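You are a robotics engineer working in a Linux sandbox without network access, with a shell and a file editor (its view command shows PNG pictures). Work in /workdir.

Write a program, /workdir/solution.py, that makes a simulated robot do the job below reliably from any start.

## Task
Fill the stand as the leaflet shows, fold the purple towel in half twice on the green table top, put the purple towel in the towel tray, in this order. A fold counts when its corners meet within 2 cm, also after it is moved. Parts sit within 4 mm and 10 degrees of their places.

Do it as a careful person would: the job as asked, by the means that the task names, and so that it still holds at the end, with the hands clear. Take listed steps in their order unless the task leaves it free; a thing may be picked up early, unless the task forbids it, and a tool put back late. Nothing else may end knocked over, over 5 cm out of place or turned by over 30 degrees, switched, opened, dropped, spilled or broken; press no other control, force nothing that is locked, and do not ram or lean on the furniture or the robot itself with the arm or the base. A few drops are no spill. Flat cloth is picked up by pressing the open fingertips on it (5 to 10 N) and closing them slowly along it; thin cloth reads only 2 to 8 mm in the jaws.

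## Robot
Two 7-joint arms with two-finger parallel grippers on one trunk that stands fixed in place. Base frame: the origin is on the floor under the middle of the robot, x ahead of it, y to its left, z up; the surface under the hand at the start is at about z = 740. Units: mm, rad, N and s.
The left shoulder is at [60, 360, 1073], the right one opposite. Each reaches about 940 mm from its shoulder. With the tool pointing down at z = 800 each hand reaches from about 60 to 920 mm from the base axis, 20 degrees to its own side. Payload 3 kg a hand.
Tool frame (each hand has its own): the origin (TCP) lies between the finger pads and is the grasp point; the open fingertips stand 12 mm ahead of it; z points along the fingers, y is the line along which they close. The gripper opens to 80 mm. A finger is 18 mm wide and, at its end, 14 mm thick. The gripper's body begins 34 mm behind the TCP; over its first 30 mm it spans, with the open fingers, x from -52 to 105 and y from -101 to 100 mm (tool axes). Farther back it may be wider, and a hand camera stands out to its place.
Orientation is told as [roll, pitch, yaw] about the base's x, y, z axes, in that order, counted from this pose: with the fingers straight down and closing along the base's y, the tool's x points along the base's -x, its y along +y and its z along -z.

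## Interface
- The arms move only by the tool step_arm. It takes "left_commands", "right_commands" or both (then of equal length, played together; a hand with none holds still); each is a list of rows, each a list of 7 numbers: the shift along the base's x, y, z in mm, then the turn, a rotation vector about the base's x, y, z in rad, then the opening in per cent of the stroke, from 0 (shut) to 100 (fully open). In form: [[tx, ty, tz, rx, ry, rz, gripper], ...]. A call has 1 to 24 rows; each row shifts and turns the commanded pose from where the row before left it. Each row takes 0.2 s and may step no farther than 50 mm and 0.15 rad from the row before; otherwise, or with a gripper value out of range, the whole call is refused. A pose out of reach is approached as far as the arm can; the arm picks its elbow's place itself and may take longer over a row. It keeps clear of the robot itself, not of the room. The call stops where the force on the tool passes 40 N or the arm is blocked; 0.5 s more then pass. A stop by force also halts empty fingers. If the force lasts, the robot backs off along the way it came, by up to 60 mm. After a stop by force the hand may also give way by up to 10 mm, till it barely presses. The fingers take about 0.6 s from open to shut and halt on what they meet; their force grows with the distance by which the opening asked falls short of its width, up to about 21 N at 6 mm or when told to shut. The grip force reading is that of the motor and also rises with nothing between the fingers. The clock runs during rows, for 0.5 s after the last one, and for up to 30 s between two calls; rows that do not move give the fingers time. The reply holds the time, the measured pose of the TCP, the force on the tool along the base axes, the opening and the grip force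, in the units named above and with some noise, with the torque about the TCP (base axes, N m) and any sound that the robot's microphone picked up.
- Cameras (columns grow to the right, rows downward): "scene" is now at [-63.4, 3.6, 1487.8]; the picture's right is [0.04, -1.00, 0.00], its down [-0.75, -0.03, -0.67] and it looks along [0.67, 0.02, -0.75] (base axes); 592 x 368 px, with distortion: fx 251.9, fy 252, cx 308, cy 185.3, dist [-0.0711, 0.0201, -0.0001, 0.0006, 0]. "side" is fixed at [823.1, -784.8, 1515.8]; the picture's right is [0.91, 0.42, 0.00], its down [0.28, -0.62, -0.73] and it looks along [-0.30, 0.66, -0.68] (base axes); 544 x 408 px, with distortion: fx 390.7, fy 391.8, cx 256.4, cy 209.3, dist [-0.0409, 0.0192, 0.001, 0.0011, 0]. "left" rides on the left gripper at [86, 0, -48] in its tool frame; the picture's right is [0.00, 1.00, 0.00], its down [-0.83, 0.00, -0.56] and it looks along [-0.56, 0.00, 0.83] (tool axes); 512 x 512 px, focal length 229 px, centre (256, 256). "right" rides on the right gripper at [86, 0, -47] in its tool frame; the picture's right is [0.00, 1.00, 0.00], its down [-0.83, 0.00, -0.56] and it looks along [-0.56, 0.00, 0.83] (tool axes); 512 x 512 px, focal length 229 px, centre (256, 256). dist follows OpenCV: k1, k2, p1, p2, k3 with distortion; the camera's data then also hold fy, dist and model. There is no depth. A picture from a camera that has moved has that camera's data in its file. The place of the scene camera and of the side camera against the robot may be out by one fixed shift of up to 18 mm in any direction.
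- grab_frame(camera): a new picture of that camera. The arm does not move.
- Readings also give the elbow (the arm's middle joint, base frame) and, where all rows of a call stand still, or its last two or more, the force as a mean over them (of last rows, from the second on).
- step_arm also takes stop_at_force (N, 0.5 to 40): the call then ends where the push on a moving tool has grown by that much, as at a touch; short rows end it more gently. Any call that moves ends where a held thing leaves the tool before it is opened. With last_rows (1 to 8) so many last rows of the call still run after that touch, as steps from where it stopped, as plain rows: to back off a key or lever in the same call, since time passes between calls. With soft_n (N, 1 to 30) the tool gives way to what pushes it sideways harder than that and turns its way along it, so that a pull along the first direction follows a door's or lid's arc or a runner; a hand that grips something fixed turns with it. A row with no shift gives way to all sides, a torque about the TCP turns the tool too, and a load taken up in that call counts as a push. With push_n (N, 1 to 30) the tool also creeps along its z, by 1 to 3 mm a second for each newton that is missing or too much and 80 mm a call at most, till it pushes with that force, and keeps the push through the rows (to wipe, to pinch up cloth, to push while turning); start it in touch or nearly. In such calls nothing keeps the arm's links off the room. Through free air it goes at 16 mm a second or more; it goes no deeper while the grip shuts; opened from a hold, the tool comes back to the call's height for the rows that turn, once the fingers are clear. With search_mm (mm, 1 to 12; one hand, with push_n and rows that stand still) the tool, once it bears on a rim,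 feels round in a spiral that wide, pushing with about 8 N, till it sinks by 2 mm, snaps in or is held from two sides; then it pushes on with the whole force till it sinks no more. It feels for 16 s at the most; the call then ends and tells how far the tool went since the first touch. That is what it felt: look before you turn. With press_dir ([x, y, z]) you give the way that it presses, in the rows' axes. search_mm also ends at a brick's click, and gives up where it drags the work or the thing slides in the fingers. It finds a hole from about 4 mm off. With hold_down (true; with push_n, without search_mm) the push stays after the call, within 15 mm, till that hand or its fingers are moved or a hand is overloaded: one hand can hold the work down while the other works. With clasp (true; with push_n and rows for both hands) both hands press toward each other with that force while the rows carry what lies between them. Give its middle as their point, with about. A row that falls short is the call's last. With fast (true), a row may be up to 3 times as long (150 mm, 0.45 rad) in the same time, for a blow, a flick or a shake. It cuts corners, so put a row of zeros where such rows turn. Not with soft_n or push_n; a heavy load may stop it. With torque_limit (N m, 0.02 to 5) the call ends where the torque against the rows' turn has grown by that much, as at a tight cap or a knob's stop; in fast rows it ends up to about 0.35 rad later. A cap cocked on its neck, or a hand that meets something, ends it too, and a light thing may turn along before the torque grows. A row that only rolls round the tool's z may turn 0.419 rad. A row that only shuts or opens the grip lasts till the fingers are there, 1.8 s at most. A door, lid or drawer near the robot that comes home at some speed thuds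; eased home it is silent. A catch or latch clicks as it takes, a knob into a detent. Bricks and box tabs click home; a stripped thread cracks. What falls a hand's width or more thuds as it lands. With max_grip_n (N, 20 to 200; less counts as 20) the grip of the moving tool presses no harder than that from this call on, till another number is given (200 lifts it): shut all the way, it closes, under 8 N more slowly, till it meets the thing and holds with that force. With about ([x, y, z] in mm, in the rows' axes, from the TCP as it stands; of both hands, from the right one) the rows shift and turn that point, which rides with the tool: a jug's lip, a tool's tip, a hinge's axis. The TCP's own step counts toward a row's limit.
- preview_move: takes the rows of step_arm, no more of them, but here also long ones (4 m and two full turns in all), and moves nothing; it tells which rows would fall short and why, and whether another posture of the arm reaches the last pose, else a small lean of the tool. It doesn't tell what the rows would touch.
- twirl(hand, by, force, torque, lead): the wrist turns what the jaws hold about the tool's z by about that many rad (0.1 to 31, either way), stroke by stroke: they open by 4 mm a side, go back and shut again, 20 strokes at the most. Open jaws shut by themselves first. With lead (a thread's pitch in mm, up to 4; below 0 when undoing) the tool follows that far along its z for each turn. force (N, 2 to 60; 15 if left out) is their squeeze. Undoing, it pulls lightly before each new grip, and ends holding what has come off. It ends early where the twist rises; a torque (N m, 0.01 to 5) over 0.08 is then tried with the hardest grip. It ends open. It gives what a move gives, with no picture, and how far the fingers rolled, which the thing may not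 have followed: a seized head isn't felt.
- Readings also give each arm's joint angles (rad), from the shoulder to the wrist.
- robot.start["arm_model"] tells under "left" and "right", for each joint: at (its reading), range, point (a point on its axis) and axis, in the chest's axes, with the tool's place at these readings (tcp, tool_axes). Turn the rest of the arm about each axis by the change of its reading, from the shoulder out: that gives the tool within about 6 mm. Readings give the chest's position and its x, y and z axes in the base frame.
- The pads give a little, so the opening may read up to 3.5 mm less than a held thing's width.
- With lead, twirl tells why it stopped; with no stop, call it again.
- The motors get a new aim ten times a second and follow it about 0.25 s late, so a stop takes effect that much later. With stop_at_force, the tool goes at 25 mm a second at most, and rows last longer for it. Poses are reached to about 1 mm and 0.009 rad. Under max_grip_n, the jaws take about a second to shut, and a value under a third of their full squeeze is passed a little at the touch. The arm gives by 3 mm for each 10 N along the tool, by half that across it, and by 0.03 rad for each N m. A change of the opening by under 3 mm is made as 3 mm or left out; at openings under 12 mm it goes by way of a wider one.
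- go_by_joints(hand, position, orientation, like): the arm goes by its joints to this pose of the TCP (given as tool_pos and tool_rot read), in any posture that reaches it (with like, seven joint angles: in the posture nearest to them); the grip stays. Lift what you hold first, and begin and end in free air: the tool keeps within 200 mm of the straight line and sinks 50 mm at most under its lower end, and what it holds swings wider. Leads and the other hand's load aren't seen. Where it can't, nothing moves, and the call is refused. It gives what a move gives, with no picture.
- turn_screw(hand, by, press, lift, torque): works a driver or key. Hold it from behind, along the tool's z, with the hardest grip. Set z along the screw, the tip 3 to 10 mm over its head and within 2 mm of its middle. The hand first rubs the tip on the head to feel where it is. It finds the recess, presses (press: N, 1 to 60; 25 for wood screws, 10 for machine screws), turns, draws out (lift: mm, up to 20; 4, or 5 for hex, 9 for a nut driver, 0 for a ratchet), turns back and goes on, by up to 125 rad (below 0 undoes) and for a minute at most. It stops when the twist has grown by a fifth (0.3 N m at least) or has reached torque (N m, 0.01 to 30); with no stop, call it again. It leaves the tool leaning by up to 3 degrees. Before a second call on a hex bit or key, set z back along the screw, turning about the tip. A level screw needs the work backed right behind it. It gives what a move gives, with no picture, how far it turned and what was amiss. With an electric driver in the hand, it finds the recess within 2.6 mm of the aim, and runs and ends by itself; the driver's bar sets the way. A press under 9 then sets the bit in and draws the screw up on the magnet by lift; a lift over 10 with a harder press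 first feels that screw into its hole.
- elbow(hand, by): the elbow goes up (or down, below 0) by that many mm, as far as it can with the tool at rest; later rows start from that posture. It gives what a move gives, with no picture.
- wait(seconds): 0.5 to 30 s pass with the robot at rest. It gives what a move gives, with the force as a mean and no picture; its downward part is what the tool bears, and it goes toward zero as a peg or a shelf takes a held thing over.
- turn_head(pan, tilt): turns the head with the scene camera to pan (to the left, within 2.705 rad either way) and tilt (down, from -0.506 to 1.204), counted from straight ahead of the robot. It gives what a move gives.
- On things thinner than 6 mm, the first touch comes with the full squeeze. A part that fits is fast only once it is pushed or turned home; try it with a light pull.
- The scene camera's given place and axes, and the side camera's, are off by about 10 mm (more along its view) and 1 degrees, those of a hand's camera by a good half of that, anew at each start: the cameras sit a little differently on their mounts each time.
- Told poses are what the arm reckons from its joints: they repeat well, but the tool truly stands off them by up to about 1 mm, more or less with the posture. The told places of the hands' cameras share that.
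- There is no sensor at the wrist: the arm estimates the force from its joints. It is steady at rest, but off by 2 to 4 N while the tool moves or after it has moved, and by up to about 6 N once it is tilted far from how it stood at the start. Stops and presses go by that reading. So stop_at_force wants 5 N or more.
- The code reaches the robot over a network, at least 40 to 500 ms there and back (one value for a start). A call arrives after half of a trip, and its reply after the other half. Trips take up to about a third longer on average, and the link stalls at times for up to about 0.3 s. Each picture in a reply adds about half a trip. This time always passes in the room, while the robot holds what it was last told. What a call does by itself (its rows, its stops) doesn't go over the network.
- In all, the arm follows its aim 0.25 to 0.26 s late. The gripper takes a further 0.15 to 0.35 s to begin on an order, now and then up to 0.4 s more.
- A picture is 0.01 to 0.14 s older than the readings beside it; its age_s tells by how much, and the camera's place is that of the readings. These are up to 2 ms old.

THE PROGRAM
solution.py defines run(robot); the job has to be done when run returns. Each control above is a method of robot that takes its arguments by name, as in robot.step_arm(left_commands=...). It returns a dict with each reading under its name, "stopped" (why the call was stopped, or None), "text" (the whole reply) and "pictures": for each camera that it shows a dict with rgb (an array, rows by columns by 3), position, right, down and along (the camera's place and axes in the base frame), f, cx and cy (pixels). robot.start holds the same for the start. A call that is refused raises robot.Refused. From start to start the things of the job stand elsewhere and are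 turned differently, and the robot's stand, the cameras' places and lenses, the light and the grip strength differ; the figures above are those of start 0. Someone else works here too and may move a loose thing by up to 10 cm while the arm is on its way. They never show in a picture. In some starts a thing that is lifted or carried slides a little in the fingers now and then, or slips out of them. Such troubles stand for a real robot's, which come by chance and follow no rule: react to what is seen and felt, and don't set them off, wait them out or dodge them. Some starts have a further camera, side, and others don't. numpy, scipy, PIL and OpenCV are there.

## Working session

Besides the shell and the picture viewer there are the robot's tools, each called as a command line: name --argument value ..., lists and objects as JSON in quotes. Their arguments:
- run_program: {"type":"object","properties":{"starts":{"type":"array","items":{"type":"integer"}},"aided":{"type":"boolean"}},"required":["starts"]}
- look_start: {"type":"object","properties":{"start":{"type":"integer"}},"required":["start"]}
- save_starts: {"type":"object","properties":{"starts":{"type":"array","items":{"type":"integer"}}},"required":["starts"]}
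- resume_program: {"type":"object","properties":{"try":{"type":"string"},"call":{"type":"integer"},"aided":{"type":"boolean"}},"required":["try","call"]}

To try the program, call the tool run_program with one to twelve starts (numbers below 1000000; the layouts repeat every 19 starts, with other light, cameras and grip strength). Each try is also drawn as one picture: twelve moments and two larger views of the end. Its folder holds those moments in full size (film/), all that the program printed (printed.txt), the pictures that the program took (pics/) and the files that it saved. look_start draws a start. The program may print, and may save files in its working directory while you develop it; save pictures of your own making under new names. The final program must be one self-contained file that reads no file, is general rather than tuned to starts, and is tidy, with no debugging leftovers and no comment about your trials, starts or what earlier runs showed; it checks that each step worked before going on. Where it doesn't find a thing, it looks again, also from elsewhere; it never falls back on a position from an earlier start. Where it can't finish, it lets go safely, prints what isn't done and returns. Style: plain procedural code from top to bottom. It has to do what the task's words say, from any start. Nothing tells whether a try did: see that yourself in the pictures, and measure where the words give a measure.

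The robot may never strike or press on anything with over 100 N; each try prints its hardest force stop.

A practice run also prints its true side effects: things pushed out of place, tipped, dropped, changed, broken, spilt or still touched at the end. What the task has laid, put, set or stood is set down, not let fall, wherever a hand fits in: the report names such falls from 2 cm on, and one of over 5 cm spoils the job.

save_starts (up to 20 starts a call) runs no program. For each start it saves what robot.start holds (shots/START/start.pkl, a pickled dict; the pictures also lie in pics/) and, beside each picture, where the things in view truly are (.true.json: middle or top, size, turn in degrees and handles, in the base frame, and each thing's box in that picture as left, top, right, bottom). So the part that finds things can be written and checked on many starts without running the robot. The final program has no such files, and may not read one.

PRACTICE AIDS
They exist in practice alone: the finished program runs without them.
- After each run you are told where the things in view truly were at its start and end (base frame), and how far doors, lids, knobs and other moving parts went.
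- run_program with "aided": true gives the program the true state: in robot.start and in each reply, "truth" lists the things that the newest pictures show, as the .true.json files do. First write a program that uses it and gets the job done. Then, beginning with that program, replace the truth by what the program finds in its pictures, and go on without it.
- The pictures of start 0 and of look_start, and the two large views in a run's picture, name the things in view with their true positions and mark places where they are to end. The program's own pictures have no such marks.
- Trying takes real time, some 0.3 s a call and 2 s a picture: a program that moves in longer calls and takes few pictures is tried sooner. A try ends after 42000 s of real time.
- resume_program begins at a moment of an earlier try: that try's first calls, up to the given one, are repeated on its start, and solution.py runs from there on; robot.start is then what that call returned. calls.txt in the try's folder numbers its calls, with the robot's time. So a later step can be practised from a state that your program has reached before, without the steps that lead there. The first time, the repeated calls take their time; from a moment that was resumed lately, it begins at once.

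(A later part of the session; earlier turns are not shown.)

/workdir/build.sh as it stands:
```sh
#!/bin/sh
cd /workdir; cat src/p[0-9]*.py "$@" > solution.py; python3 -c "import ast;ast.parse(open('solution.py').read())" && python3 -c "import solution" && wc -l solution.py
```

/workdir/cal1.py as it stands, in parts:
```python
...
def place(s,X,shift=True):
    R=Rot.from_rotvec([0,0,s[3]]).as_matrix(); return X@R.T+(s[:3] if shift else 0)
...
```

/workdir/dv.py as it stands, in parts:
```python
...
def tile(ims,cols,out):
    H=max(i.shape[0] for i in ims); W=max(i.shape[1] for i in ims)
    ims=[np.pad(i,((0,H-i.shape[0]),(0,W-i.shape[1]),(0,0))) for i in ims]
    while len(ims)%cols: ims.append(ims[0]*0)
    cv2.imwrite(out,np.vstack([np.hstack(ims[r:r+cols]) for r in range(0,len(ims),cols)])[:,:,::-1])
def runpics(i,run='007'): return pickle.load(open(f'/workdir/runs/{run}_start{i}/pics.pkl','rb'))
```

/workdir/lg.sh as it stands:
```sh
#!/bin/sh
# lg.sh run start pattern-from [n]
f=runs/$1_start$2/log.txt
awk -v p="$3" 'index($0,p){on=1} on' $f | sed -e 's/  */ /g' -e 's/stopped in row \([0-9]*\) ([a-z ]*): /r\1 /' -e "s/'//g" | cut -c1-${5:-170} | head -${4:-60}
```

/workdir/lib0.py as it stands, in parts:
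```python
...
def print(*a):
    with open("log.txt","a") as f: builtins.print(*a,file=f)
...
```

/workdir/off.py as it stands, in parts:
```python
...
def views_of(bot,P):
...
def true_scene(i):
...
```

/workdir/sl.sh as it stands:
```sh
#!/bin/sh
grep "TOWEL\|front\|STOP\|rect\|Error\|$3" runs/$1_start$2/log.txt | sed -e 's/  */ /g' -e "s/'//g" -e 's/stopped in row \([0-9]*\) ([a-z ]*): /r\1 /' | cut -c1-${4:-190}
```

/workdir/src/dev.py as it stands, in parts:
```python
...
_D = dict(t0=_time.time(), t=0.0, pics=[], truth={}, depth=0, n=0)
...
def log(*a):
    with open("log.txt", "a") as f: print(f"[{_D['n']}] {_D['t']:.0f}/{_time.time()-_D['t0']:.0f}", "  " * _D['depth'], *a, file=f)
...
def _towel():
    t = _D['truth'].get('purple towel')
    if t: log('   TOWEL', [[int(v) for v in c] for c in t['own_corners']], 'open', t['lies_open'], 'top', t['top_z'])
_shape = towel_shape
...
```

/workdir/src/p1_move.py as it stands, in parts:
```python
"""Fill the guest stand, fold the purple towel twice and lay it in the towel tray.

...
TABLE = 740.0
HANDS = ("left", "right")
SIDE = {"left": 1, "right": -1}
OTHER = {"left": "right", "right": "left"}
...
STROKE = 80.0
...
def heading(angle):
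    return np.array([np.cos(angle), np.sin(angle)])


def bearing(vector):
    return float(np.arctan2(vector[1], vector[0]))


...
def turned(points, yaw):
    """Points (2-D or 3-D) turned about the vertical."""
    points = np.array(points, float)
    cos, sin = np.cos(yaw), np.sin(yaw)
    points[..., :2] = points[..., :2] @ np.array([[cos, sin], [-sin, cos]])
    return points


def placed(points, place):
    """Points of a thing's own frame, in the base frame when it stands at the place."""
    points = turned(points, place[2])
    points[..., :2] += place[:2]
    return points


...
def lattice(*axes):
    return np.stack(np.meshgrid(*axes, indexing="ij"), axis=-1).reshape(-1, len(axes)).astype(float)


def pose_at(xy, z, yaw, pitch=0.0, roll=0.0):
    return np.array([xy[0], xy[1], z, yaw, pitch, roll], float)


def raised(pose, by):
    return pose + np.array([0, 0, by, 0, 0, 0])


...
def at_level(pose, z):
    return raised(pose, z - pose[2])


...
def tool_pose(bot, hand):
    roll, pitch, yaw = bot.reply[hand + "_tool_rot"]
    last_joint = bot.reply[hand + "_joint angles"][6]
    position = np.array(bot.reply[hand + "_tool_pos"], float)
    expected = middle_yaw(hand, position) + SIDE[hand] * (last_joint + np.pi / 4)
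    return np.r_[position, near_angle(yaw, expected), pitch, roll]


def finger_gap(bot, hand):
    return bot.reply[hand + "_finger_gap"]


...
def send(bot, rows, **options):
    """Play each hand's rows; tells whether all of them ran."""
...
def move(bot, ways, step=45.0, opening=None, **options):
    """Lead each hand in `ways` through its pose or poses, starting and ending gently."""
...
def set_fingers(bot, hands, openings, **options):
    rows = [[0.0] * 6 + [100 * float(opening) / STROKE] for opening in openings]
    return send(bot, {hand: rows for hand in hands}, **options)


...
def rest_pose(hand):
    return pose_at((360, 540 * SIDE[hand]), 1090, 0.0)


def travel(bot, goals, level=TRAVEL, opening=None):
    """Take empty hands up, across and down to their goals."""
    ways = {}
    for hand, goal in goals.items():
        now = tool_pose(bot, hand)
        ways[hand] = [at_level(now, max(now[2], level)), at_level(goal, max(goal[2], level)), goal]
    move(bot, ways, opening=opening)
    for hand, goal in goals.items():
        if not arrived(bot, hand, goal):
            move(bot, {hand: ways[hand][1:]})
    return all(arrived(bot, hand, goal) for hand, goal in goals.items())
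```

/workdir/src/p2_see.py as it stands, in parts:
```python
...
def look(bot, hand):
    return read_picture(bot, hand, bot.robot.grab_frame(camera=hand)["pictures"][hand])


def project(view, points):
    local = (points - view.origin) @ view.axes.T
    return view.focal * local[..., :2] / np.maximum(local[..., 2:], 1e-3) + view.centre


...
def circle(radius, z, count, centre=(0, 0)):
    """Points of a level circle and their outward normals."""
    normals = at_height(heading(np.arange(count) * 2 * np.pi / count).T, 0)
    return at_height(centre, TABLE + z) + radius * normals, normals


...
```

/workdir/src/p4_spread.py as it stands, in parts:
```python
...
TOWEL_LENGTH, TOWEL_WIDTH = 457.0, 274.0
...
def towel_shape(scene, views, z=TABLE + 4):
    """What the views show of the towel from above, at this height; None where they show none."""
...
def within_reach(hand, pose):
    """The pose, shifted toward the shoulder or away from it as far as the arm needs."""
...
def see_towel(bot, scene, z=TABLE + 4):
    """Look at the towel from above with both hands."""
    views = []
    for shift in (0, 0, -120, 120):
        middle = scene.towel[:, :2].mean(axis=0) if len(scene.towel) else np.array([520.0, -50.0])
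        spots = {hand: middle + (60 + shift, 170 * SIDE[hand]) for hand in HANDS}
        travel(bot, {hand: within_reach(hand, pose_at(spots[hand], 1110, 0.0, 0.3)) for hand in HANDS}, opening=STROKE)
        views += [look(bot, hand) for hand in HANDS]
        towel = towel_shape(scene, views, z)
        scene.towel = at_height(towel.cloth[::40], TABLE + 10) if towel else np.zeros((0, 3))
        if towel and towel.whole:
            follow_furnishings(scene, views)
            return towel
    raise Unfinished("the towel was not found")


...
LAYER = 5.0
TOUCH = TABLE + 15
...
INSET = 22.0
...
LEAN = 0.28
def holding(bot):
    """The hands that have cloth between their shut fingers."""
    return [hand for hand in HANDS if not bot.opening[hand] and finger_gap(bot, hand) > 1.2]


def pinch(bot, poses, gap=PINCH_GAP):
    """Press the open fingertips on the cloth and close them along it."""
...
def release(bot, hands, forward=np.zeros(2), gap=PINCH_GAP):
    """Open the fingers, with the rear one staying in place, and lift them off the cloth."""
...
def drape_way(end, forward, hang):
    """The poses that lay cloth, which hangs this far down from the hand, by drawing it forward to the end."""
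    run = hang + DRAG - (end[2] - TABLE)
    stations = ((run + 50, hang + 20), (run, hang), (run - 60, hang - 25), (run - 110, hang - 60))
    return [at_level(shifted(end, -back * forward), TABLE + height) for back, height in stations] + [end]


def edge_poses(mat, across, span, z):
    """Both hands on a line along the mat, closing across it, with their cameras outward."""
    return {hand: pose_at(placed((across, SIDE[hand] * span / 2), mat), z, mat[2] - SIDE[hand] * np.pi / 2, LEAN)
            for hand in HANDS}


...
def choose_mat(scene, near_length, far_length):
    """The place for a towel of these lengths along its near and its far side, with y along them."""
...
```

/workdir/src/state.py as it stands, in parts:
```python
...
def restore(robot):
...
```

```bash
cd /workdir; ./lg.sh 020 2 "" 110 175
```

```text
[1] 272/6 . 1 l [605.3, 169.5, 1109.6] [0. 0.3 0. ] F[2.1, -0.1, -0.6] g79.5 r [605.7, -171.9, 1109.8] [0. 0.3 0. ] F[0.1, 1.8, 1.3] g80.0 
[2] 272/7 pic 0 left
[3] 272/9 pic 1 right
[3] 272/9 TOWEL [[407, -232, 743], [681, -239, 748], [678, 175, 743], [434, 224, 743]] open 0.98 top 757.0
[3] 272/9 seen 122256 [([411, -230], 1.6, 0.3), ([681, -236], 1.7, 0.5), ([689, 191], 2.3, 1.2), ([438, 222], 1.8, 0.3)]
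[3] 272/9 rect [551.65 -10.35 -0.04] [272.34 449.73] 18.9
[3] 272/9 = edge_share 1.00 0.0s
[3] 272/9 = edge_share 1.00 0.0s
[3] 272/9 = plan_edges ({worth=4.94 poses={left:[467.57 198.52 755. -1.63 0.28 0. ] right:[ 443.23 -209.92 755. 1.51 0.28 0. ]} lead=-1.00 inward={left:[ 0.61 -0.79] right:[0.
[3] 272/10 = choose_mat [545. 0. 0.] 0.1s
[3] 272/10 > take_hold {left:[467.57 198.52 755. -1.63 0.28 0. ] right:[ 443.23 -209.92 755. 1.51 0.28 0. ]} {left:[ 0.61 -0.79] right:[0.71 0.7 ]}
[3] 272/10 > pinch {left:[467.57 198.52 755. -1.63 0.28 0. ] right:[ 443.23 -209.92 755. 1.51 0.28 0. ]} 42.00
[4] 278/26 . 18 l [467.8, 199.6, 780.7] [-1.63 0.28 -0. ] F[0.5, -0.7, 0.3] g41.5 r [443.4, -207.5, 780.9] [1.51 0.28 0. ] F[-1.2, -0.1, 2.2] g42.0 
[5] 280/41 . 8 {stop_at_force: 7, max_grip_n: 200} l [467.8, 198.2, 758.3] [-1.63 0.28 0. ] F[0.3, -0.6, 1.9] g41.5 r [443.3, -209.2, 758.8] [1.51 0.28 0. ] F[1.2, -0.3, 5.1] 
[6] 282/60 . 5 {push_n: 8} l [467.9, 199.0, 757.3] [-1.63 0.28 0. ] F[-1.5, -4.1, 7.7] g41.5 r [443.4, -209.5, 758.1] [ 1.51 0.28 -0. ] F[0.5, 2.0, 8.1] g42.0 
[7] 286/109 . 11 {push_n: 8} l [467.8, 199.0, 757.2] [-1.63 0.28 0. ] F[-0.3, 0.5, 9.0] g4.3 r [443.2, -209.8, 758.1] [ 1.51 0.27 -0.01] F[0.9, 0.6, 7.2] g4.6 
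[8] 287/120 . 1 l [467.8, 199.1, 757.2] [-1.63 0.28 0. ] F[-0.3, 0.5, 8.9] g4.3 r [443.2, -209.8, 758.1] [ 1.51 0.27 -0.01] F[0.9, 0.6, 7.2] g4.6 
[8] 287/120 < pinch None
[9] 288/131 . 1 l [467.0, 200.3, 769.2] [-1.63 0.28 -0. ] F[1.2, -0.3, -1.4] g4.1 r [443.3, -210.4, 770.9] [ 1.51 0.28 -0. ] F[1.3, -1.0, 1.0] g4.6 
[9] 288/131 < take_hold True
[9] 288/131 > lay_between_hands [545. 0. 0.] -1.00 413.00
[10] 292/187 . 17 l [780.9, 201.2, 1014.9] [-1.57 0.28 0.01] F[0.6, -1.0, -0.3] g4.1 r [781.2, -201.2, 1015.5] [1.57 0.29 0.01] F[-1.5, -1.4, -0.6] g4.6 
[11] 294/206 . 5 {stop_at_force: 6} l [781.7, 206.3, 1014.7] [-1.57 0.28 -0. ] F[1.4, -1.2, -1.1] g4.1 r [780.4, -206.7, 1015.3] [ 1.57 0.28 -0. ] F[-0.2, 0.7, 0.5] g4.6 
[12] 299/276 . 22 l [438.1, 206.5, 758.4] [-1.58 0.28 -0. ] F[0.7, 0.9, 3.7] g4.1 r [439.4, -206.4, 758.4] [ 1.57 0.28 -0.01] F[1.4, 0.6, 2.7] g4.6 
[12] 299/276 > release (left right) [-1. -0.]
[13] 300/293 . 4 l [421.8, 206.1, 758.8] [-1.58 0.28 -0. ] F[1.0, -0.5, 0.4] g49.9 r [422.8, -206.4, 758.0] [ 1.57 0.28 -0. ] F[0.8, 1.3, 4.1] g49.6 
[14] 302/305 . 6 l [421.9, 206.8, 874.6] [-1.58 0.28 -0.01] F[1.0, -0.7, -1.0] g49.9 r [422.4, -207.2, 874.4] [1.57 0.28 0. ] F[-0.2, -0.3, 0.4] g49.9 
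[14] 302/305 < release None
[14] 302/305 < lay_between_hands None
[15] 306/315 . 15 l [611.1, 157.9, 1109.9] [0. 0.31 0. ] F[0.0, 1.0, -1.1] g80.0 r [610.9, -180.5, 1110.5] [ 0. 0.3 -0. ] F[-0.3, 0.2, 1.0] g79.8 
[16] 306/316 pic 2 left
[17] 306/318 pic 3 right
[17] 306/318 TOWEL [[395, -229, 744], [665, -226, 747], [660, 230, 743], [386, 216, 746]] open 0.99 top 747.0
[17] 306/318 seen 122400 [([400, -228], 1.6, 0.4), ([665, -224], 1.7, 0.4), ([661, 226], 1.8, 0.3), ([389, 213], 1.6, 0.5)]
[17] 306/318 rect [534.02 0.58 0.01] [270.21 451.67] 8.2
[17] 306/318 > fold_lengthwise 
[17] 306/318 = choose_mat [545. 0. 0.] 0.1s
[17] 306/318 > pinch {left:[538.68 204.48 755. -1.56 0.28 0. ] right:[ 543.35 -203.16 755. 1.58 0.28 0. ]}
[18] 310/330 . 17 l [538.4, 204.8, 779.3] [-1.56 0.28 -0. ] F[-0.3, -0.5, 0.0] g41.8 r [543.7, -203.4, 779.9] [1.58 0.29 0. ] F[1.9, 0.4, 2.6] g41.8 
[19] 313/346 . 7 {stop_at_force: 7, max_grip_n: 200} l [539.3, 204.2, 758.0] [-1.56 0.28 0. ] F[0.4, 0.4, 2.2] g41.8 r [543.2, -203.4, 758.9] [ 1.58 0.28 -0.01] F[0.2, -0.4, 3
[20] 314/365 . 5 {push_n: 8} l [539.5, 204.1, 757.0] [-1.56 0.27 0. ] F[0.2, -1.0, 7.6] g41.8 r [543.4, -203.5, 758.1] [ 1.58 0.28 -0.01] F[-1.1, 1.1, 8.5] g41.8 
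[21] 322/461 . 11 {push_n: 8} l [540.0, 204.6, 756.8] [-1.55 0.28 0. ] F[1.5, -0.9, 8.4] g4.3 r [543.7, -203.7, 758.0] [ 1.58 0.27 -0.01] F[1.7, -0.8, 8.9] g4.3 
[22] 323/473 . 1 l [540.0, 204.6, 756.8] [-1.55 0.28 0. ] F[1.5, -0.7, 8.3] g4.3 r [543.7, -203.7, 758.0] [ 1.58 0.27 -0.01] F[1.7, -0.7, 8.9] g4.3 
[22] 323/473 < pinch None
[23] 326/522 . 14 l [698.1, 204.6, 886.2] [-1.57 0.28 -0. ] F[-0.7, -0.3, 0.0] g4.1 r [697.7, -204.4, 887.6] [1.58 0.29 0.01] F[0.3, 1.3, 0.8] g4.1 
[24] 330/578 . 14 l [491.4, 203.8, 769.4] [-1.57 0.28 0. ] F[1.8, -0.2, -0.1] g4.1 r [491.4, -203.9, 769.2] [1.57 0.28 0. ] F[1.8, 0.4, 5.5] g4.1 
[24] 330/578 > release {left:[491.5 203.84 768. -1.57 0.28 0. ] right:[ 491.5 -203.84 768. 1.57 0.28 0. ]} [-1. -0.]
[25] 331/599 . 4 l [473.9, 203.9, 768.7] [-1.57 0.28 0. ] F[1.6, 0.5, 0.3] g50.2 r [474.5, -204.2, 768.3] [ 1.57 0.28 -0. ] F[1.4, -0.9, 1.7] g50.5 
[26] 333/613 . 6 l [474.5, 204.1, 874.8] [-1.57 0.27 0. ] F[0.2, 0.1, -0.2] g50.2 r [475.1, -204.0, 874.7] [1.57 0.28 0. ] F[0.4, -0.5, 1.6] g50.5 
[26] 333/613 < release None
[26] 333/613 < fold_lengthwise True
[27] 337/624 . 15 l [593.1, 171.2, 1110.1] [-0. 0.3 0. ] F[1.5, -1.3, 0.5] g80.0 r [594.0, -168.9, 1109.9] [0. 0.3 0. ] F[-1.2, -1.7, 0.8] g80.0 
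[28] 337/625 pic 4 left
[29] 337/627 pic 5 right
[29] 337/627 TOWEL [[618, -228, 743], [592, -224, 753], [582, 226, 765], [559, 218, 743]] open 0.49 top 777.0
[29] 337/627 seen 59896 [([489, -223], 1.7, 0.9), ([617, -224], 1.7, 0.5), ([581, 229], 1.7, 0.6), ([484, 224], 1.7, 0.8)]
[29] 337/627 rect [548.76 1.58 0.03] [135.2 451.82] 25.2
[29] 337/627 > fold_crosswise 
[29] 337/627 > pinch {right:[549.08 -10.42 760. 0.03 0. 0. ]} 50
[30] 340/635 . 11 r [548.3, -9.7, 785.1] [ 0.02 0. -0. ] F[0.9, -0.1, 2.0] g49.9 
[31] 343/649 . 7 {stop_at_force: 7, max_grip_n: 200} r [550.0, -9.6, 761.0] [0.02 0. 0. ] F[-1.9, 0.2, 6.3] g49.9 
[32] 344/669 . 5 {push_n: 8} r [550.2, -9.6, 760.4] [0.02 0. 0. ] F[-1.7, -0.3, 8.3] g49.9 
[33] 352/780 . 13 {push_n: 8} r [550.7, -10.3, 760.4] [ 0.03 -0.01 0.01] F[-0.2, -2.2, 8.0] g7.2 
[34] 353/790 . 1 r [550.7, -10.3, 760.4] [ 0.03 -0.01 0.01] F[-0.2, -2.2, 7.9] g7.2 
[34] 353/790 < pinch None
[35] 358/844 . 18 r [552.1, -184.4, 976.0] [ 0.03 0. -0. ] F[0.9, 1.3, 1.5] g6.1 
[36] 362/902 . 20 r [546.1, 100.9, 777.8] [ 0.03 0. -0. ] F[-0.4, -0.5, 2.1] g6.1 
[36] 362/902 > release {right:[546.09 100.79 778. 0.03 0. 0. ]} [-0.03 1. ]
[37] 364/918 . 4 r [545.9, 118.0, 778.0] [ 0.02 0. -0. ] F[0.2, -1.8, 1.7] g49.9 
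[38] 365/927 . 6 r [545.8, 117.4, 822.4] [ 0.02 0. -0. ] F[0.1, 0.1, -0.4] g49.9 
[38] 365/927 < release None
[38] 365/927 < fold_crosswise True
[39] 366/932 . 12 l [593.3, 170.9, 1109.6] [-0.01 0.3 0. ] F[1.0, -1.6, -0.8] g80.0 r [545.7, 117.5, 823.3] [ 0.02 0. -0. ] F[-0.7, 0.5, 0.0] g80.0 
[40] 367/934 . 1 l [607.4, 159.2, 1109.8] [ 0. 0.3 -0. ] F[0.2, -1.2, 0.2] g80.0 
[41] 368/937 . 12 r [549.4, 101.8, 837.2] [ 0.02 0.02 -0. ] F[1.4, 0.5, 2.2] g80.0 
[42] 368/939 pic 6 left
[43] 368/940 pic 7 right
[43] 368/941 TOWEL [[516, -166, 743], [620, -84, 765], [603, -73, 743], [542, -1, 743]] open 0.27 top 785.0
[44] 370/943 . 12 l [607.5, 159.4, 1109.6] [ 0. 0.3 -0.01] F[0.7, -2.1, 0.6] g80.0 r [549.5, 101.9, 837.2] [ 0.02 0.02 -0. ] F[1.3, 0.6, 2.1] g80.0 
[45] 371/945 . 2 l [607.5, 159.4, 1109.6] [ 0. 0.3 -0.01] F[0.7, -2.1, 0.8] g80.0 
[46] 372/947 . 12 r [549.5, 101.9, 837.2] [ 0.02 0.02 -0. ] F[1.4, 0.6, 2.2] g80.0 
[47] 372/949 pic 8 left
[48] 372/950 pic 9 right
[48] 372/950 TOWEL [[516, -166, 743], [620, -84, 765], [603, -73, 743], [542, -1, 743]] open 0.27 top 785.0
[49] 373/953 . 12 l [607.5, 159.3, 1109.6] [ 0. 0.3 -0.01] F[0.9, -2.2, 0.7] g80.0 r [549.5, 101.9, 837.2] [ 0.02 0.02 -0. ] F[1.3, 0.4, 2.2] g80.0 
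[50] 374/955 . 6 l [607.5, 159.4, 1109.6] [ 0. 0.3 -0.01] F[0.8, -1.9, 0.9] g80.0 
[51] 377/962 . 12 r [459.3, -220.5, 1110.3] [-0. 0.3 0.01] F[0.4, 1.2, 0.4] g80.0 
[52] 377/963 pic 10 left
[53] 377/964 pic 11 right
[53] 377/965 TOWEL [[516, -166, 743], [620, -84, 765], [603, -73, 743], [542, -1, 743]] open 0.27 top 785.0
[54] 380/971 . 8 l [690.2, 123.3, 1109.5] [0.01 0.3 0.01] F[-1.3, -1.8, -0.9] g80.0 r [699.9, -219.0, 1110.4] [-0. 0.3 -0.01] F[0.1, 3.1, 0.4] g80.0 
[55] 380/973 pic 12 left
[56] 380/974 pic 13 right
[56] 380/974 TOWEL [[516, -166, 743], [620, -84, 765], [603, -73, 743], [542, -1, 743]] open 0.27 top 785.0
[56] 380/974 Traceback (most recent call last):
 File "solution.py", line 1453, in run
 try: (globals().get(dev_run) or _run)(_Proxy(robot))
 ~~~~~~~~~~~~~~~~~~~~~~~~~~~~~~~~~~^^^^^^^^^^^^^^^
 File "solution.py", line 1490, in dev_run
 packet = see_towel(bot, scene, TABLE + 12)
 File "solution.py", line 1068, in see_towel
 raise Unfinished("the towel was not found")
<run_path>.Unfinished: the towel was not found

[56] 380/974 mount {left: array([ 5.88, -2.26, -5.59, -0.13, -8.3 , 11.51]), right: array([ 3. , -0.63, 14.47, 1.37, 2.83, -0.39])}
```

View /workdir/runs/020_start2/film.png

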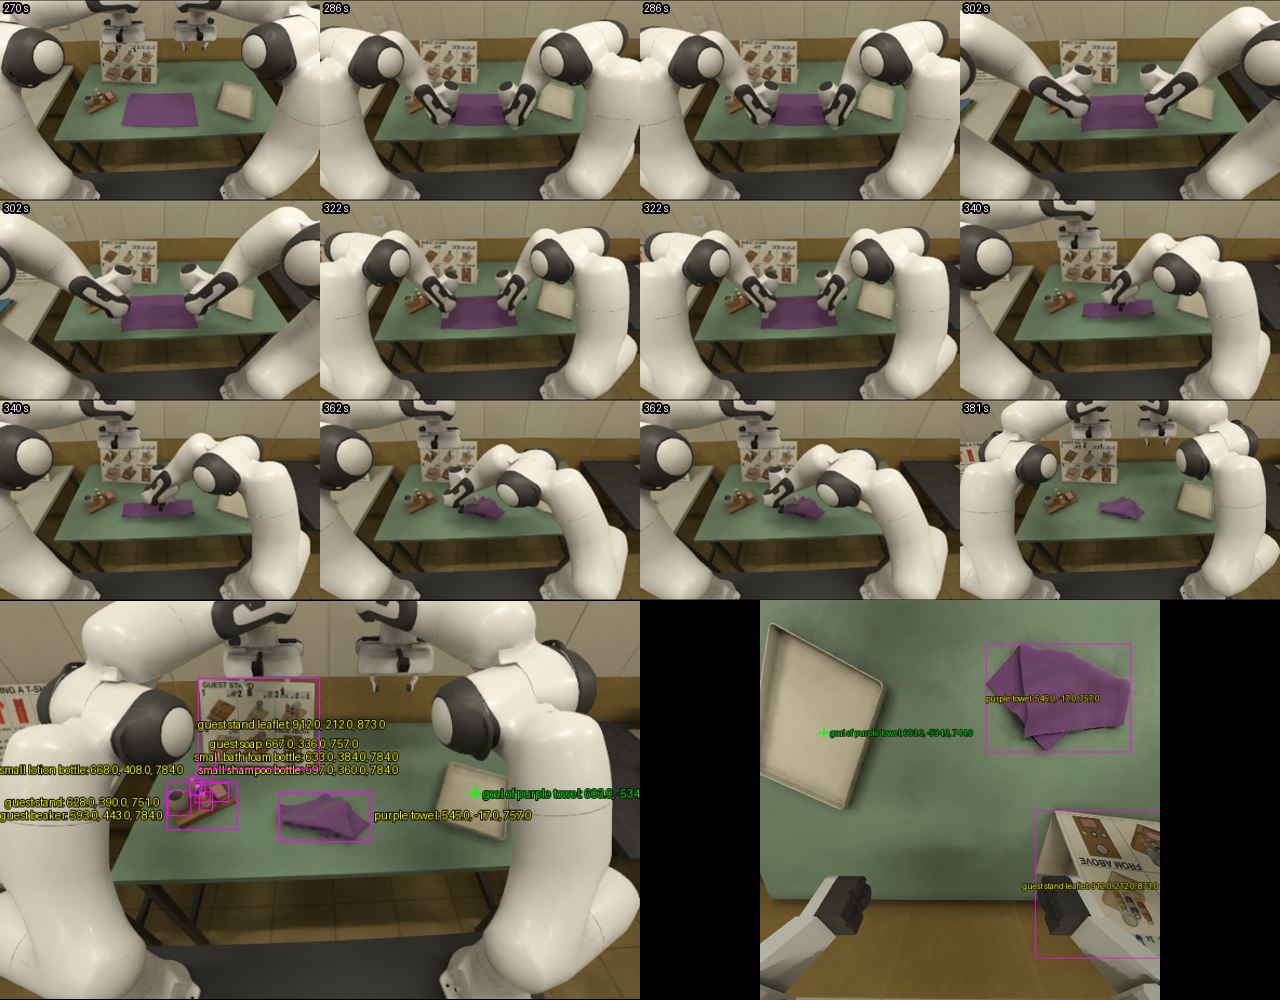

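```bash
cd /workdir && cat > pv.py <<'E'
# pv.py run:start:idx,... [x0 x1 y0 y1] : rectified top views of single pictures with true corners
from off import *
ims=[]
box=[float(v) for v in sys.argv[2:6]] if len(sys.argv)>5 else None
for a in sys.argv[1].split():
    run,i,sel=a.split(':'); P=runpics(int(i),run); bot,scene=true_scene(int(i)%19)
    for k in sel.split(','):
        p=P[int(k)]; v=views_of(bot,[p])[0]; t=[t for t in p['truth'] or [] if t['name']=='purple towel']
        C=np.array(t[0]['own_corners']) if t else np.zeros((0,3))
        x0,x1,y0,y1=box or (t[0]['centre'][0]-170,t[0]['centre'][0]+170,t[0]['centre'][1]-290,t[0]['centre'][1]+290)
        res=1.0; u,w=np.meshgrid(np.arange(y1,y0,-res),np.arange(x1,x0,-res)); X=np.dstack([w,u,u*0+747.])
        im=cv2.remap(p['pic']['rgb'],project(v,X).astype(np.float32),None,cv2.INTER_CUBIC); im=np.clip(im*1.4,0,255).astype(np.uint8)
        for n,c in enumerate(C): q=(int((y1-c[1])/res),int((x1-c[0])/res)); cv2.circle(im,q,2,(255,255,0),-1); cv2.putText(im,str(n),q,0,.5,(255,255,0))
        cv2.putText(im,f'{run}:{i}:{k}',(4,14),0,.5,(255,255,255)); ims.append(im)
tile(ims,max(1,min(len(ims),1300//ims[0].shape[1])),'v/a.png')
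E
python3 pv.py "020:2:2,3,4,5,12,13"
```

```text
(no output)
```

View /workdir/v/a.png

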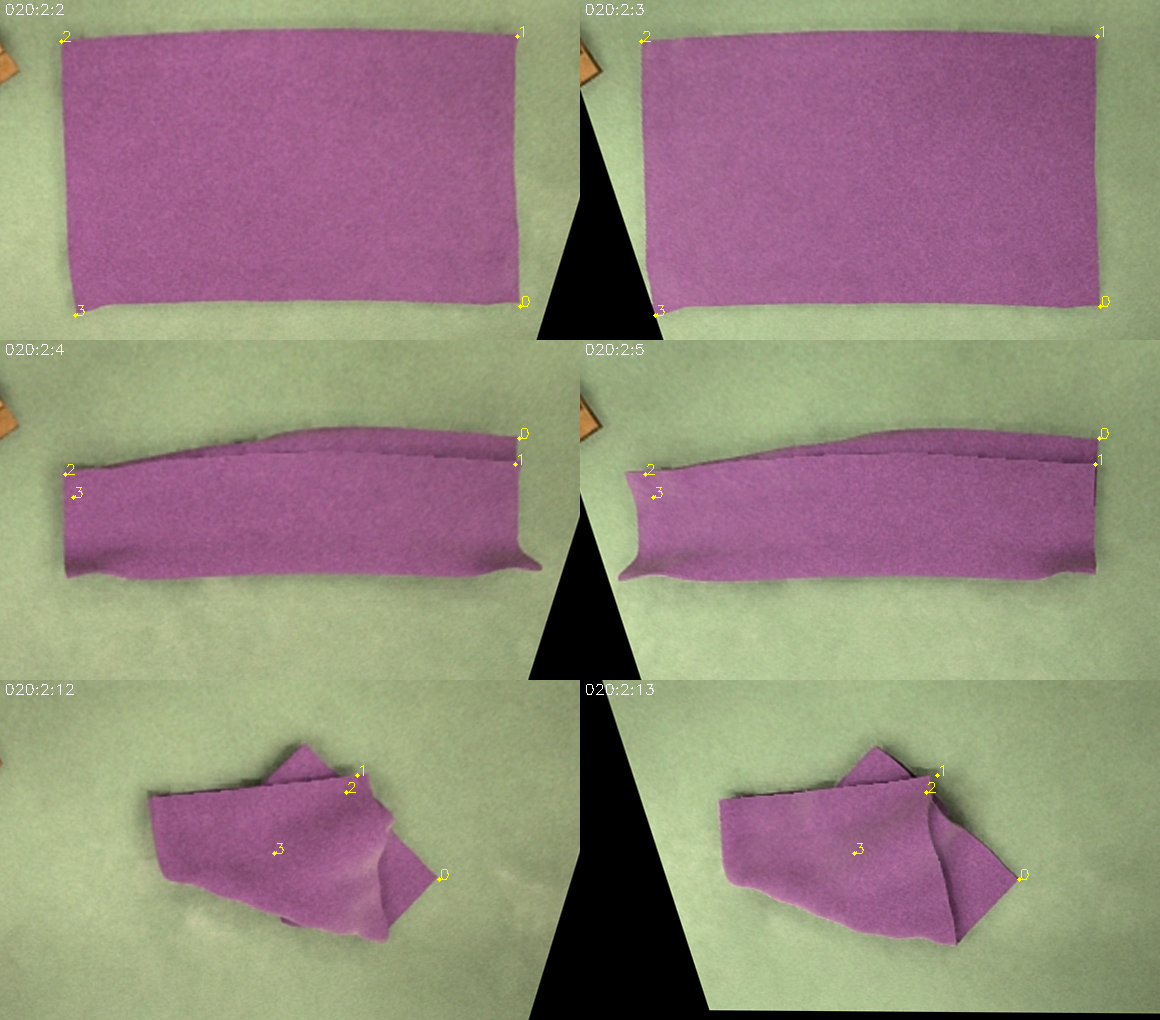

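```bash
cd /workdir && ./sl.sh 019 2 "pic" 150; python3 - <<'E'
from dv import *
P=runpics(2,'019')
ims=[cv2.resize(np.clip(P[k]['pic']['rgb'][90:440,81:431]*1.4,0,255).astype(np.uint8),None,fx=1.25,fy=1.25,interpolation=cv2.INTER_CUBIC) for k in (1,3,5,7,9,8)]
tile(ims,3,'v/a.png')
E
```

```text
[6] 282/73 pic 0 left
[7] 282/76 pic 1 right
[7] 282/76 TOWEL [[424, -231, 744], [666, -242, 747], [687, 211, 743], [453, 224, 743]] open 0.93 top 758.0
[9] 286/101 pic 2 left
[10] 286/104 pic 3 right
[10] 286/104 TOWEL [[610, -239, 764], [639, -241, 761], [664, 211, 764], [659, 208, 762]] open 0.12 top 897.0
[12] 290/148 pic 4 left
[13] 290/154 pic 5 right
[13] 290/154 TOWEL [[549, -236, 743], [564, -239, 745], [590, 214, 746], [576, 216, 743]] open 0.5 top 770.0
[15] 292/175 pic 6 left
[16] 292/177 pic 7 right
[16] 292/177 TOWEL [[547, -236, 743], [562, -239, 745], [591, 214, 745], [577, 215, 743]] open 0.51 top 760.0
[18] 295/186 pic 8 left
[19] 295/187 pic 9 right
[19] 295/187 TOWEL [[547, -236, 743], [562, -239, 745], [591, 214, 745], [577, 215, 743]] open 0.51 top 760.0
```

View /workdir/v/a.png

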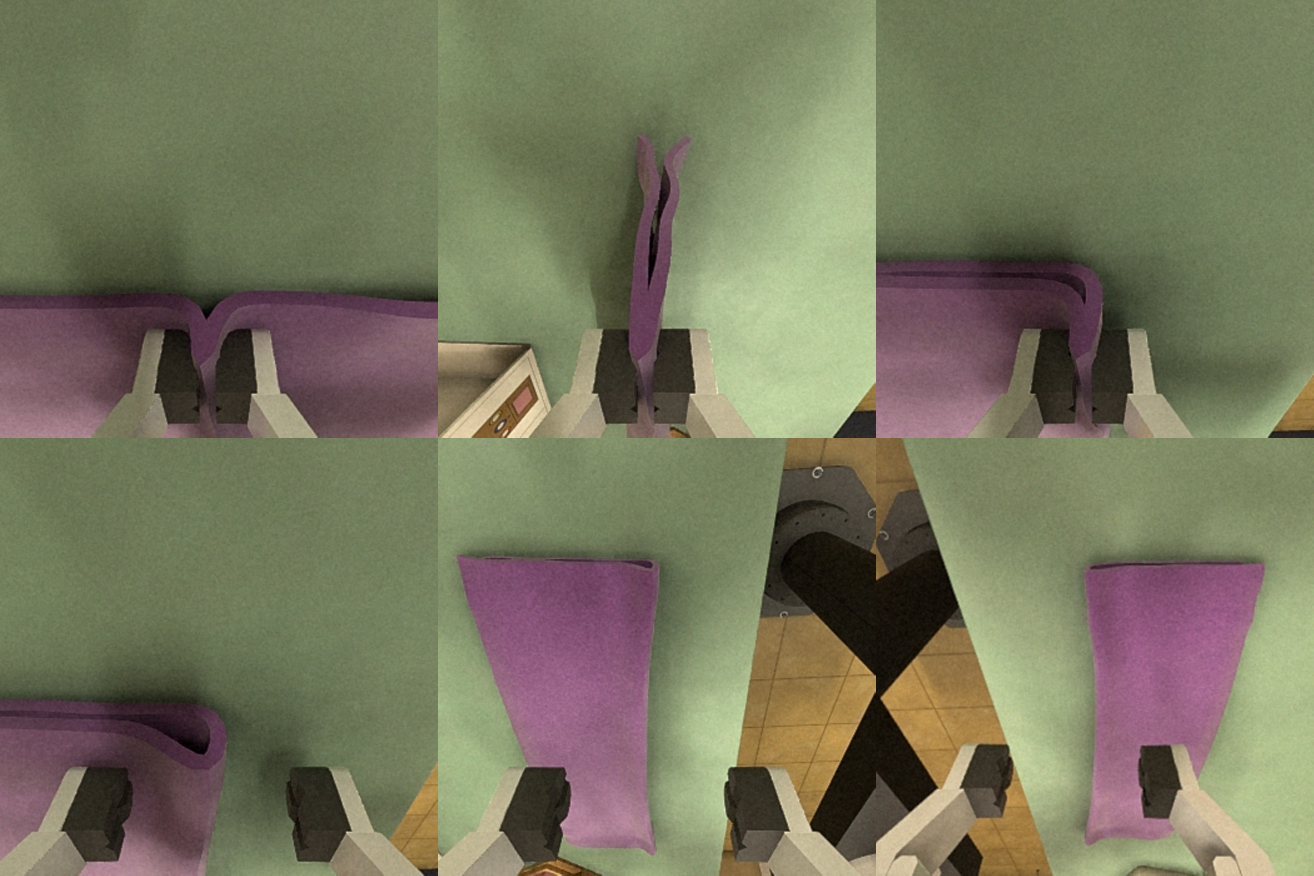

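```bash
cd /workdir && head -5 runs/020_start2/calls.txt | cut -c1-150; grep -n "grab" runs/020_start2/calls.txt | tail -14 | cut -c1-100; cat > src/exp.py <<'E'

def _pics(bot, hands):
    for h in hands: look(bot, h)
    _towel()

def _corners(): return np.array(_D['truth']['purple towel']['own_corners'])

def _fingers(bot, gaps, dz=0.0, **k):
    return send(bot, {h: [[0, 0, dz, 0, 0, 0, 100 * float(g) / STROKE] for g in gs] for h, gs in gaps.items()}, **k)

def dev_run(robot):
    bot, scene = restore(robot)
    _pics(bot, HANDS)
    for n, (offs, gap, dz) in enumerate((((5, 10), 42, -0.02), ((0, 15), 42, -0.2), ((5, 10), 70, -0.05), ((0, 15), 70, 0.0))):
        C = _corners()[:, :2]
        mids = {"left": (C[2] + C[3]) / 2, "right": (C[0] + C[1]) / 2}
        poses = {h: pose_at(mids[h] + (o, -SIDE[h] * 22), TOUCH, -SIDE[h] * np.pi / 2, LEAN) for h, o in zip(HANDS, offs)}
        travel(bot, {h: raised(p, 15) for h, p in poses.items()}, opening=gap, level=TABLE + 40)
        move(bot, {h: raised(p, 4) for h, p in poses.items()}, step=15, max_grip_n=200)
        set_fingers(bot, poses, [gap] * 3, push_n=8)
        _fingers(bot, {h: [*np.arange(gap - 3.6, 5, -3.6), 0, 0] for h in HANDS}, dz, push_n=8)
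        move(bot, {h: raised(tool_pose(bot, h), 8) for h in HANDS})
        _pics(bot, HANDS); C = _corners()
        log('RESULT gap', gap, 'offs', offs, 'got', [round(float(tool_pose(bot, h)[0] - (C[a, 0] + C[b, 0]) / 2), 1) for h, a, b in (("left", 2, 3), ("right", 0, 1))], [finger_gap(bot, h) for h in HANDS])
        if n < 3:
            move(bot, {h: raised(p, 2) for h, p in poses.items()})
            _fingers(bot, {h: np.linspace(4, gap + 8, 7)[1:] for h in HANDS}, -0.05)
            move(bot, {h: raised(p, 60) for h, p in poses.items()}); _pics(bot, HANDS)
E
./build.sh src/dev.py src/state.py src/exp.py
```

```text
1 2.5 s step_arm
2 2.6 s grab_frame
3 2.9 s grab_frame
4 5.3 s step_arm
5 5.5 s grab_frame
147:147 272.2 s grab_frame
148:148 272.5 s grab_frame
161:161 305.8 s grab_frame
162:162 306.0 s grab_frame
173:173 337.1 s grab_frame
174:174 337.4 s grab_frame
187:187 368.5 s grab_frame
188:188 368.7 s grab_frame
192:192 371.7 s grab_frame
193:193 371.9 s grab_frame
197:197 377.2 s grab_frame
198:198 377.4 s grab_frame
200:200 380.2 s grab_frame
201:201 380.4 s grab_frame
1499 solution.py
```

resume_program --try "020_start2" --call 162 --aided true

```text
start 2: the program ran to its end; ended at 389 s after 45 calls; force stops 0; side effects: guest towel is still touched; picture: runs/021_start2/film.png
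truly, at the start (base frame, mm): guest stand middle [627.0, 390.0, 751.0], turned 35.0 degrees; guest beaker middle [691.0, 15.0, 778.0], turned -153.0 degrees; small shampoo bottle middle [539.0, 35.0, 778.0], turned -157.0 degrees; small bath foam bottle middle [491.0, 101.0, 778.0], turned -105.0 degrees; small lotion bottle middle [565.0, 182.0, 778.0], turned -109.0 degrees; guest soap middle [444.0, 198.0, 751.0], turned 31.0 degrees; purple towel middle [632.0, -106.0, 763.0], its own corners [[521.0, -160.0, 743.0], [632.0, -199.0, 767.0], [789.0, -146.0, 743.0], [570.0, -166.0, 793.0]], 26% lying open; green table top top [715.0, -100.0, 740.0], turned -90.0 degrees; towel tray top [603.0, -534.0, 744.0], turned -117.0 degrees; towel tray middle [603.0, -534.0, 752.0], turned -117.0 degrees
truly, at the end (base frame, mm): guest stand middle [628.0, 390.0, 751.0], turned 34.0 degrees; guest beaker middle [593.0, 443.0, 784.0], turned -118.0 degrees; small shampoo bottle middle [597.0, 360.0, 784.0], turned -167.0 degrees; small bath foam bottle middle [633.0, 384.0, 784.0], turned -114.0 degrees; small lotion bottle middle [668.0, 408.0, 784.0], turned -36.0 degrees; guest soap middle [667.0, 336.0, 757.0], turned 34.0 degrees; purple towel middle [535.0, 2.0, 746.0], its own corners [[434.0, -231.0, 744.0], [641.0, -219.0, 749.0], [629.0, 231.0, 743.0], [422.0, 224.0, 746.0]], 82% lying open; green table top top [715.0, -100.0, 740.0], turned -90.0 degrees; towel tray top [603.0, -534.0, 744.0], turned -117.0 degrees; towel tray middle [603.0, -534.0, 752.0], turned -117.0 degrees; guest stand leaflet middle [912.0, 212.0, 873.0], turned -97.0 degrees
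```

```bash
cd /workdir; ./sl.sh 021 2 "RESULT\|push_n" 130
```

```text
[2] 306/219 TOWEL [[395, -229, 744], [665, -226, 747], [660, 230, 743], [386, 216, 746]] open 0.99 top 747.0
[5] 312/236 . 3 {push_n: 8} l [528.2, 201.7, 757.4] [-1.57 0.28 0. ] F[-1.2, -1.1, 7.3] g41.8 r [539.6, -205.5, 758.1] [ 1.57 0.28
[6] 322/290 . 12 {push_n: 8} l [528.6, 201.7, 757.4] [-1.57 0.27 0. ] F[-0.5, -1.2, 8.3] g4.1 r [540.1, -206.0, 758.3] [ 1.57 0.28
[9] 324/303 TOWEL [[417, -232, 745], [642, -225, 748], [644, 226, 743], [405, 222, 746]] open 0.9 top 762.0
[9] 324/303 RESULT gap 42 offs (5, 10) got [3.0, 9.7] [4.1, 4.6]
[14] 330/338 TOWEL [[400, -227, 744], [668, -216, 748], [662, 218, 743], [389, 215, 746]] open 0.98 top 751.0
[17] 334/350 . 3 {push_n: 8} l [526.2, 194.7, 757.1] [-1.56 0.27 0.01] F[-0.4, -1.8, 7.6] g41.5 r [549.3, -199.8, 758.2] [1.57 0.2
[18] 340/402 . 12 {push_n: 8} l [526.6, 194.8, 757.0] [-1.56 0.27 0.01] F[0.6, 0.2, 9.1] g4.1 r [549.4, -199.4, 758.1] [ 1.57 0.28
[21] 341/418 TOWEL [[413, -232, 744], [650, -225, 747], [644, 227, 743], [406, 221, 746]] open 0.92 top 767.0
[21] 341/418 RESULT gap 42 offs (0, 15) got [0.4, 17.5] [4.1, 4.6]
[26] 351/499 TOWEL [[401, -227, 744], [672, -217, 748], [660, 221, 743], [387, 214, 746]] open 0.98 top 752.0
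[29] 355/520 . 3 {push_n: 8} l [528.8, 196.1, 757.0] [-1.57 0.29 0. ] F[-1.4, -1.1, 8.0] g70.2 r [547.0, -200.3, 758.2] [ 1.57 0.2
[30] 366/623 . 20 {push_n: 8} l [529.2, 196.2, 757.2] [-1.56 0.28 0.01] F[-0.1, -1.4, 9.2] g5.2 r [547.3, -200.0, 758.1] [ 1.57 0.
[33] 366/636 TOWEL [[426, -232, 744], [646, -221, 748], [630, 231, 743], [418, 222, 746]] open 0.85 top 770.0
[33] 366/636 RESULT gap 70 offs (5, 10) got [4.1, 10.8] [5.2, 12.8]
[38] 373/687 TOWEL [[403, -225, 744], [677, -211, 748], [664, 220, 743], [389, 214, 746]] open 0.95 top 754.0
[41] 377/703 . 3 {push_n: 8} l [527.3, 195.1, 756.9] [-1.57 0.27 -0. ] F[0.7, -0.1, 8.2] g69.9 r [555.1, -196.1, 758.1] [1.57 0.27
[42] 387/808 . 20 {push_n: 8} l [528.3, 195.6, 757.2] [-1.57 0.28 0. ] F[0.4, -0.9, 7.9] g6.1 r [555.4, -195.8, 758.9] [1.58 0.28 
[45] 388/837 TOWEL [[434, -231, 744], [641, -219, 749], [629, 231, 743], [422, 224, 746]] open 0.82 top 781.0
[45] 388/837 RESULT gap 70 offs (0, 15) got [1.6, 17.3] [5.2, 6.1]
```

```bash
cd /workdir
cat > src/p5_fold.py <<'E'
# ---------------------------------------------------------------- folding the towel

def rectangle_corners(towel):
    """The outline's four corners: near and far at its right end, near and far at its left end."""
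    corners = []
    for along, across in lattice([-1, 1], [-1, 1]):
        index = np.argmax(towel.outline @ turned((across, along), towel.place[2]))
        legs = [np.take(towel.outline, index + way * np.arange(3, 12), axis=0, mode="wrap") for way in (1, -1)]
        local = [turned(leg - towel.place[:2], -towel.place[2]) for leg in legs]
        side, end = local if along * across < 0 else local[::-1]
        corners.append(placed((side[:, 0].mean(), end[:, 1].mean()), towel.place))
    return np.reshape(corners, (2, 2, 2))


def lift_and_lay(bot, ends, forward, hang, gap):
    """Lift the pinched middle until both halves hang side by side, and lay them down one on the other."""
    ways = {hand: drape_way(end, forward, hang) for hand, end in ends.items()}
    _pics(bot, ends)
    move(bot, {hand: [at_level(tool_pose(bot, hand), way[0][2]), way[0]] for hand, way in ways.items()}, step=25)
    _pics(bot, ends)
    move(bot, {hand: way[1:] for hand, way in ways.items()}, step=20)
    _pics(bot, ends)
    held = len(holding(bot)) == len(ends)
    release(bot, ends, forward, gap)
    return held


def fold_lengthwise(bot, scene, towel):
    """Bring the long edges together."""
    mat = choose_mat(scene, TOWEL_LENGTH, TOWEL_LENGTH)
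    right, left = rectangle_corners(towel).mean(axis=1)
    log("mids", right, left)
    line, span = np.r_[(right + left) / 2, bearing(left - right) - np.pi / 2], np.linalg.norm(left - right) - 2 * INSET
    pinch(bot, edge_poses(line, 5, span, TOUCH), 38)
    if len(holding(bot)) < 2:
        return False
    ends = edge_poses(mat, 15 - TOWEL_WIDTH / 4, span + 2, TABLE + 30)
    return lift_and_lay(bot, ends, -heading(mat[2]), TOWEL_WIDTH / 2 + 5, 38)


def fold_crosswise(bot, scene, strip, offset=10, gap=78):
    """Bring the ends of the strip together."""
    forward = heading(strip.place[2] + np.pi / 2)
    travel(bot, {"left": rest_pose("left")})
    pinch(bot, {"right": pose_at(strip.place[:2] - offset * forward, TOUCH + LAYER, strip.place[2])}, gap)
    if not holding(bot):
        return False
    end = pose_at(strip.place[:2] + 65 * forward, TABLE + 40, strip.place[2])
    return lift_and_lay(bot, {"right": end}, forward, TOWEL_LENGTH / 2 - 5, gap - 6)


E
python3 - <<'E'
s=open('/workdir/src/p4_spread.py').read()
s=s.replace("stations = ((run + 50, hang + 20),","stations = ((run + 55, hang + 24),")
s=s.replace("""        travel(bot, {hand: within_reach(hand, pose_at(spots[hand], 1110, 0.0, 0.3)) for hand in HANDS}, opening=STROKE)
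""","""        travel(bot, {hand: within_reach(hand, pose_at(spots[hand], 1110, 0.0, 0.3)) for hand in HANDS}, opening=STROKE)
""")
open('/workdir/src/p4_spread.py','w').write(s)
s=open('/workdir/src/p1_move.py').read()
s=s.replace('''    """Take empty hands up, across and down to their goals."""
    ways = {}
''','''    """Take empty hands up, across and down to their goals; a hand in the other's way goes first."""
    for hand in goals if len(goals) == 2 else ():
        if SIDE[hand] * (tool_pose(bot, hand)[1] - goals[OTHER[hand]][1]) < 200:
            travel(bot, {hand: at_level(goals[hand], max(goals[hand][2], level))}, level, opening)
    ways = {}
''')
open('/workdir/src/p1_move.py','w').write(s)
E
cat > src/exp.py <<'E'

def _pics(bot, hands):
    for h in hands: look(bot, h)
    _towel()

def _corners(): return np.array(_D['truth']['purple towel']['own_corners'])

def dev_run(robot):
    bot, scene = restore(robot)
    scene.towel = np.array([[545., 0, 745]])
    towel = see_towel(bot, scene)
    fold_lengthwise(bot, scene, towel)
    strip = see_towel(bot, scene, TABLE + 7)
    fold_crosswise(bot, scene, strip)
    scene.towel[:, 1] -= 50
    packet = see_towel(bot, scene, TABLE + 12)
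E
./build.sh src/dev.py src/state.py src/exp.py; python3 - <<'E'
from off import *
P=runpics(2,'020'); bot,scene=true_scene(2); tw=towel_shape(scene,views_of(bot,P[2:4])); print(rectangle_corners(tw))
E
```

```text
1509 solution.py
[[[ 397.4 -227.9]
  [ 666.  -224.5]]

 [[ 392.2  218.5]
  [ 662.4  231. ]]]
```

resume_program --try "020_start2" --call 162 --aided true

```text
start 2: the program ran to its end; ended at 381 s after 38 calls; force stops 0; side effects: none; picture: runs/022_start2/film.png
truly, at the start (base frame, mm): guest stand middle [627.0, 390.0, 751.0], turned 35.0 degrees; guest beaker middle [691.0, 15.0, 778.0], turned -153.0 degrees; small shampoo bottle middle [539.0, 35.0, 778.0], turned -157.0 degrees; small bath foam bottle middle [491.0, 101.0, 778.0], turned -105.0 degrees; small lotion bottle middle [565.0, 182.0, 778.0], turned -109.0 degrees; guest soap middle [444.0, 198.0, 751.0], turned 31.0 degrees; purple towel middle [632.0, -106.0, 763.0], its own corners [[521.0, -160.0, 743.0], [632.0, -199.0, 767.0], [789.0, -146.0, 743.0], [570.0, -166.0, 793.0]], 26% lying open; green table top top [715.0, -100.0, 740.0], turned -90.0 degrees; towel tray top [603.0, -534.0, 744.0], turned -117.0 degrees; towel tray middle [603.0, -534.0, 752.0], turned -117.0 degrees
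truly, at the end (base frame, mm): guest stand middle [628.0, 390.0, 751.0], turned 34.0 degrees; guest beaker middle [593.0, 443.0, 784.0], turned -118.0 degrees; small shampoo bottle middle [597.0, 360.0, 784.0], turned -167.0 degrees; small bath foam bottle middle [633.0, 384.0, 784.0], turned -114.0 degrees; small lotion bottle middle [668.0, 408.0, 784.0], turned -36.0 degrees; guest soap middle [667.0, 336.0, 757.0], turned 34.0 degrees; purple towel middle [584.0, -41.0, 759.0], its own corners [[601.0, -183.0, 743.0], [617.0, -148.0, 758.0], [629.0, -117.0, 743.0], [562.0, -128.0, 743.0]], 26% lying open; green table top top [715.0, -100.0, 740.0], turned -90.0 degrees; towel tray top [603.0, -534.0, 744.0], turned -117.0 degrees; guest stand leaflet middle [912.0, 212.0, 873.0], turned -97.0 degrees
```

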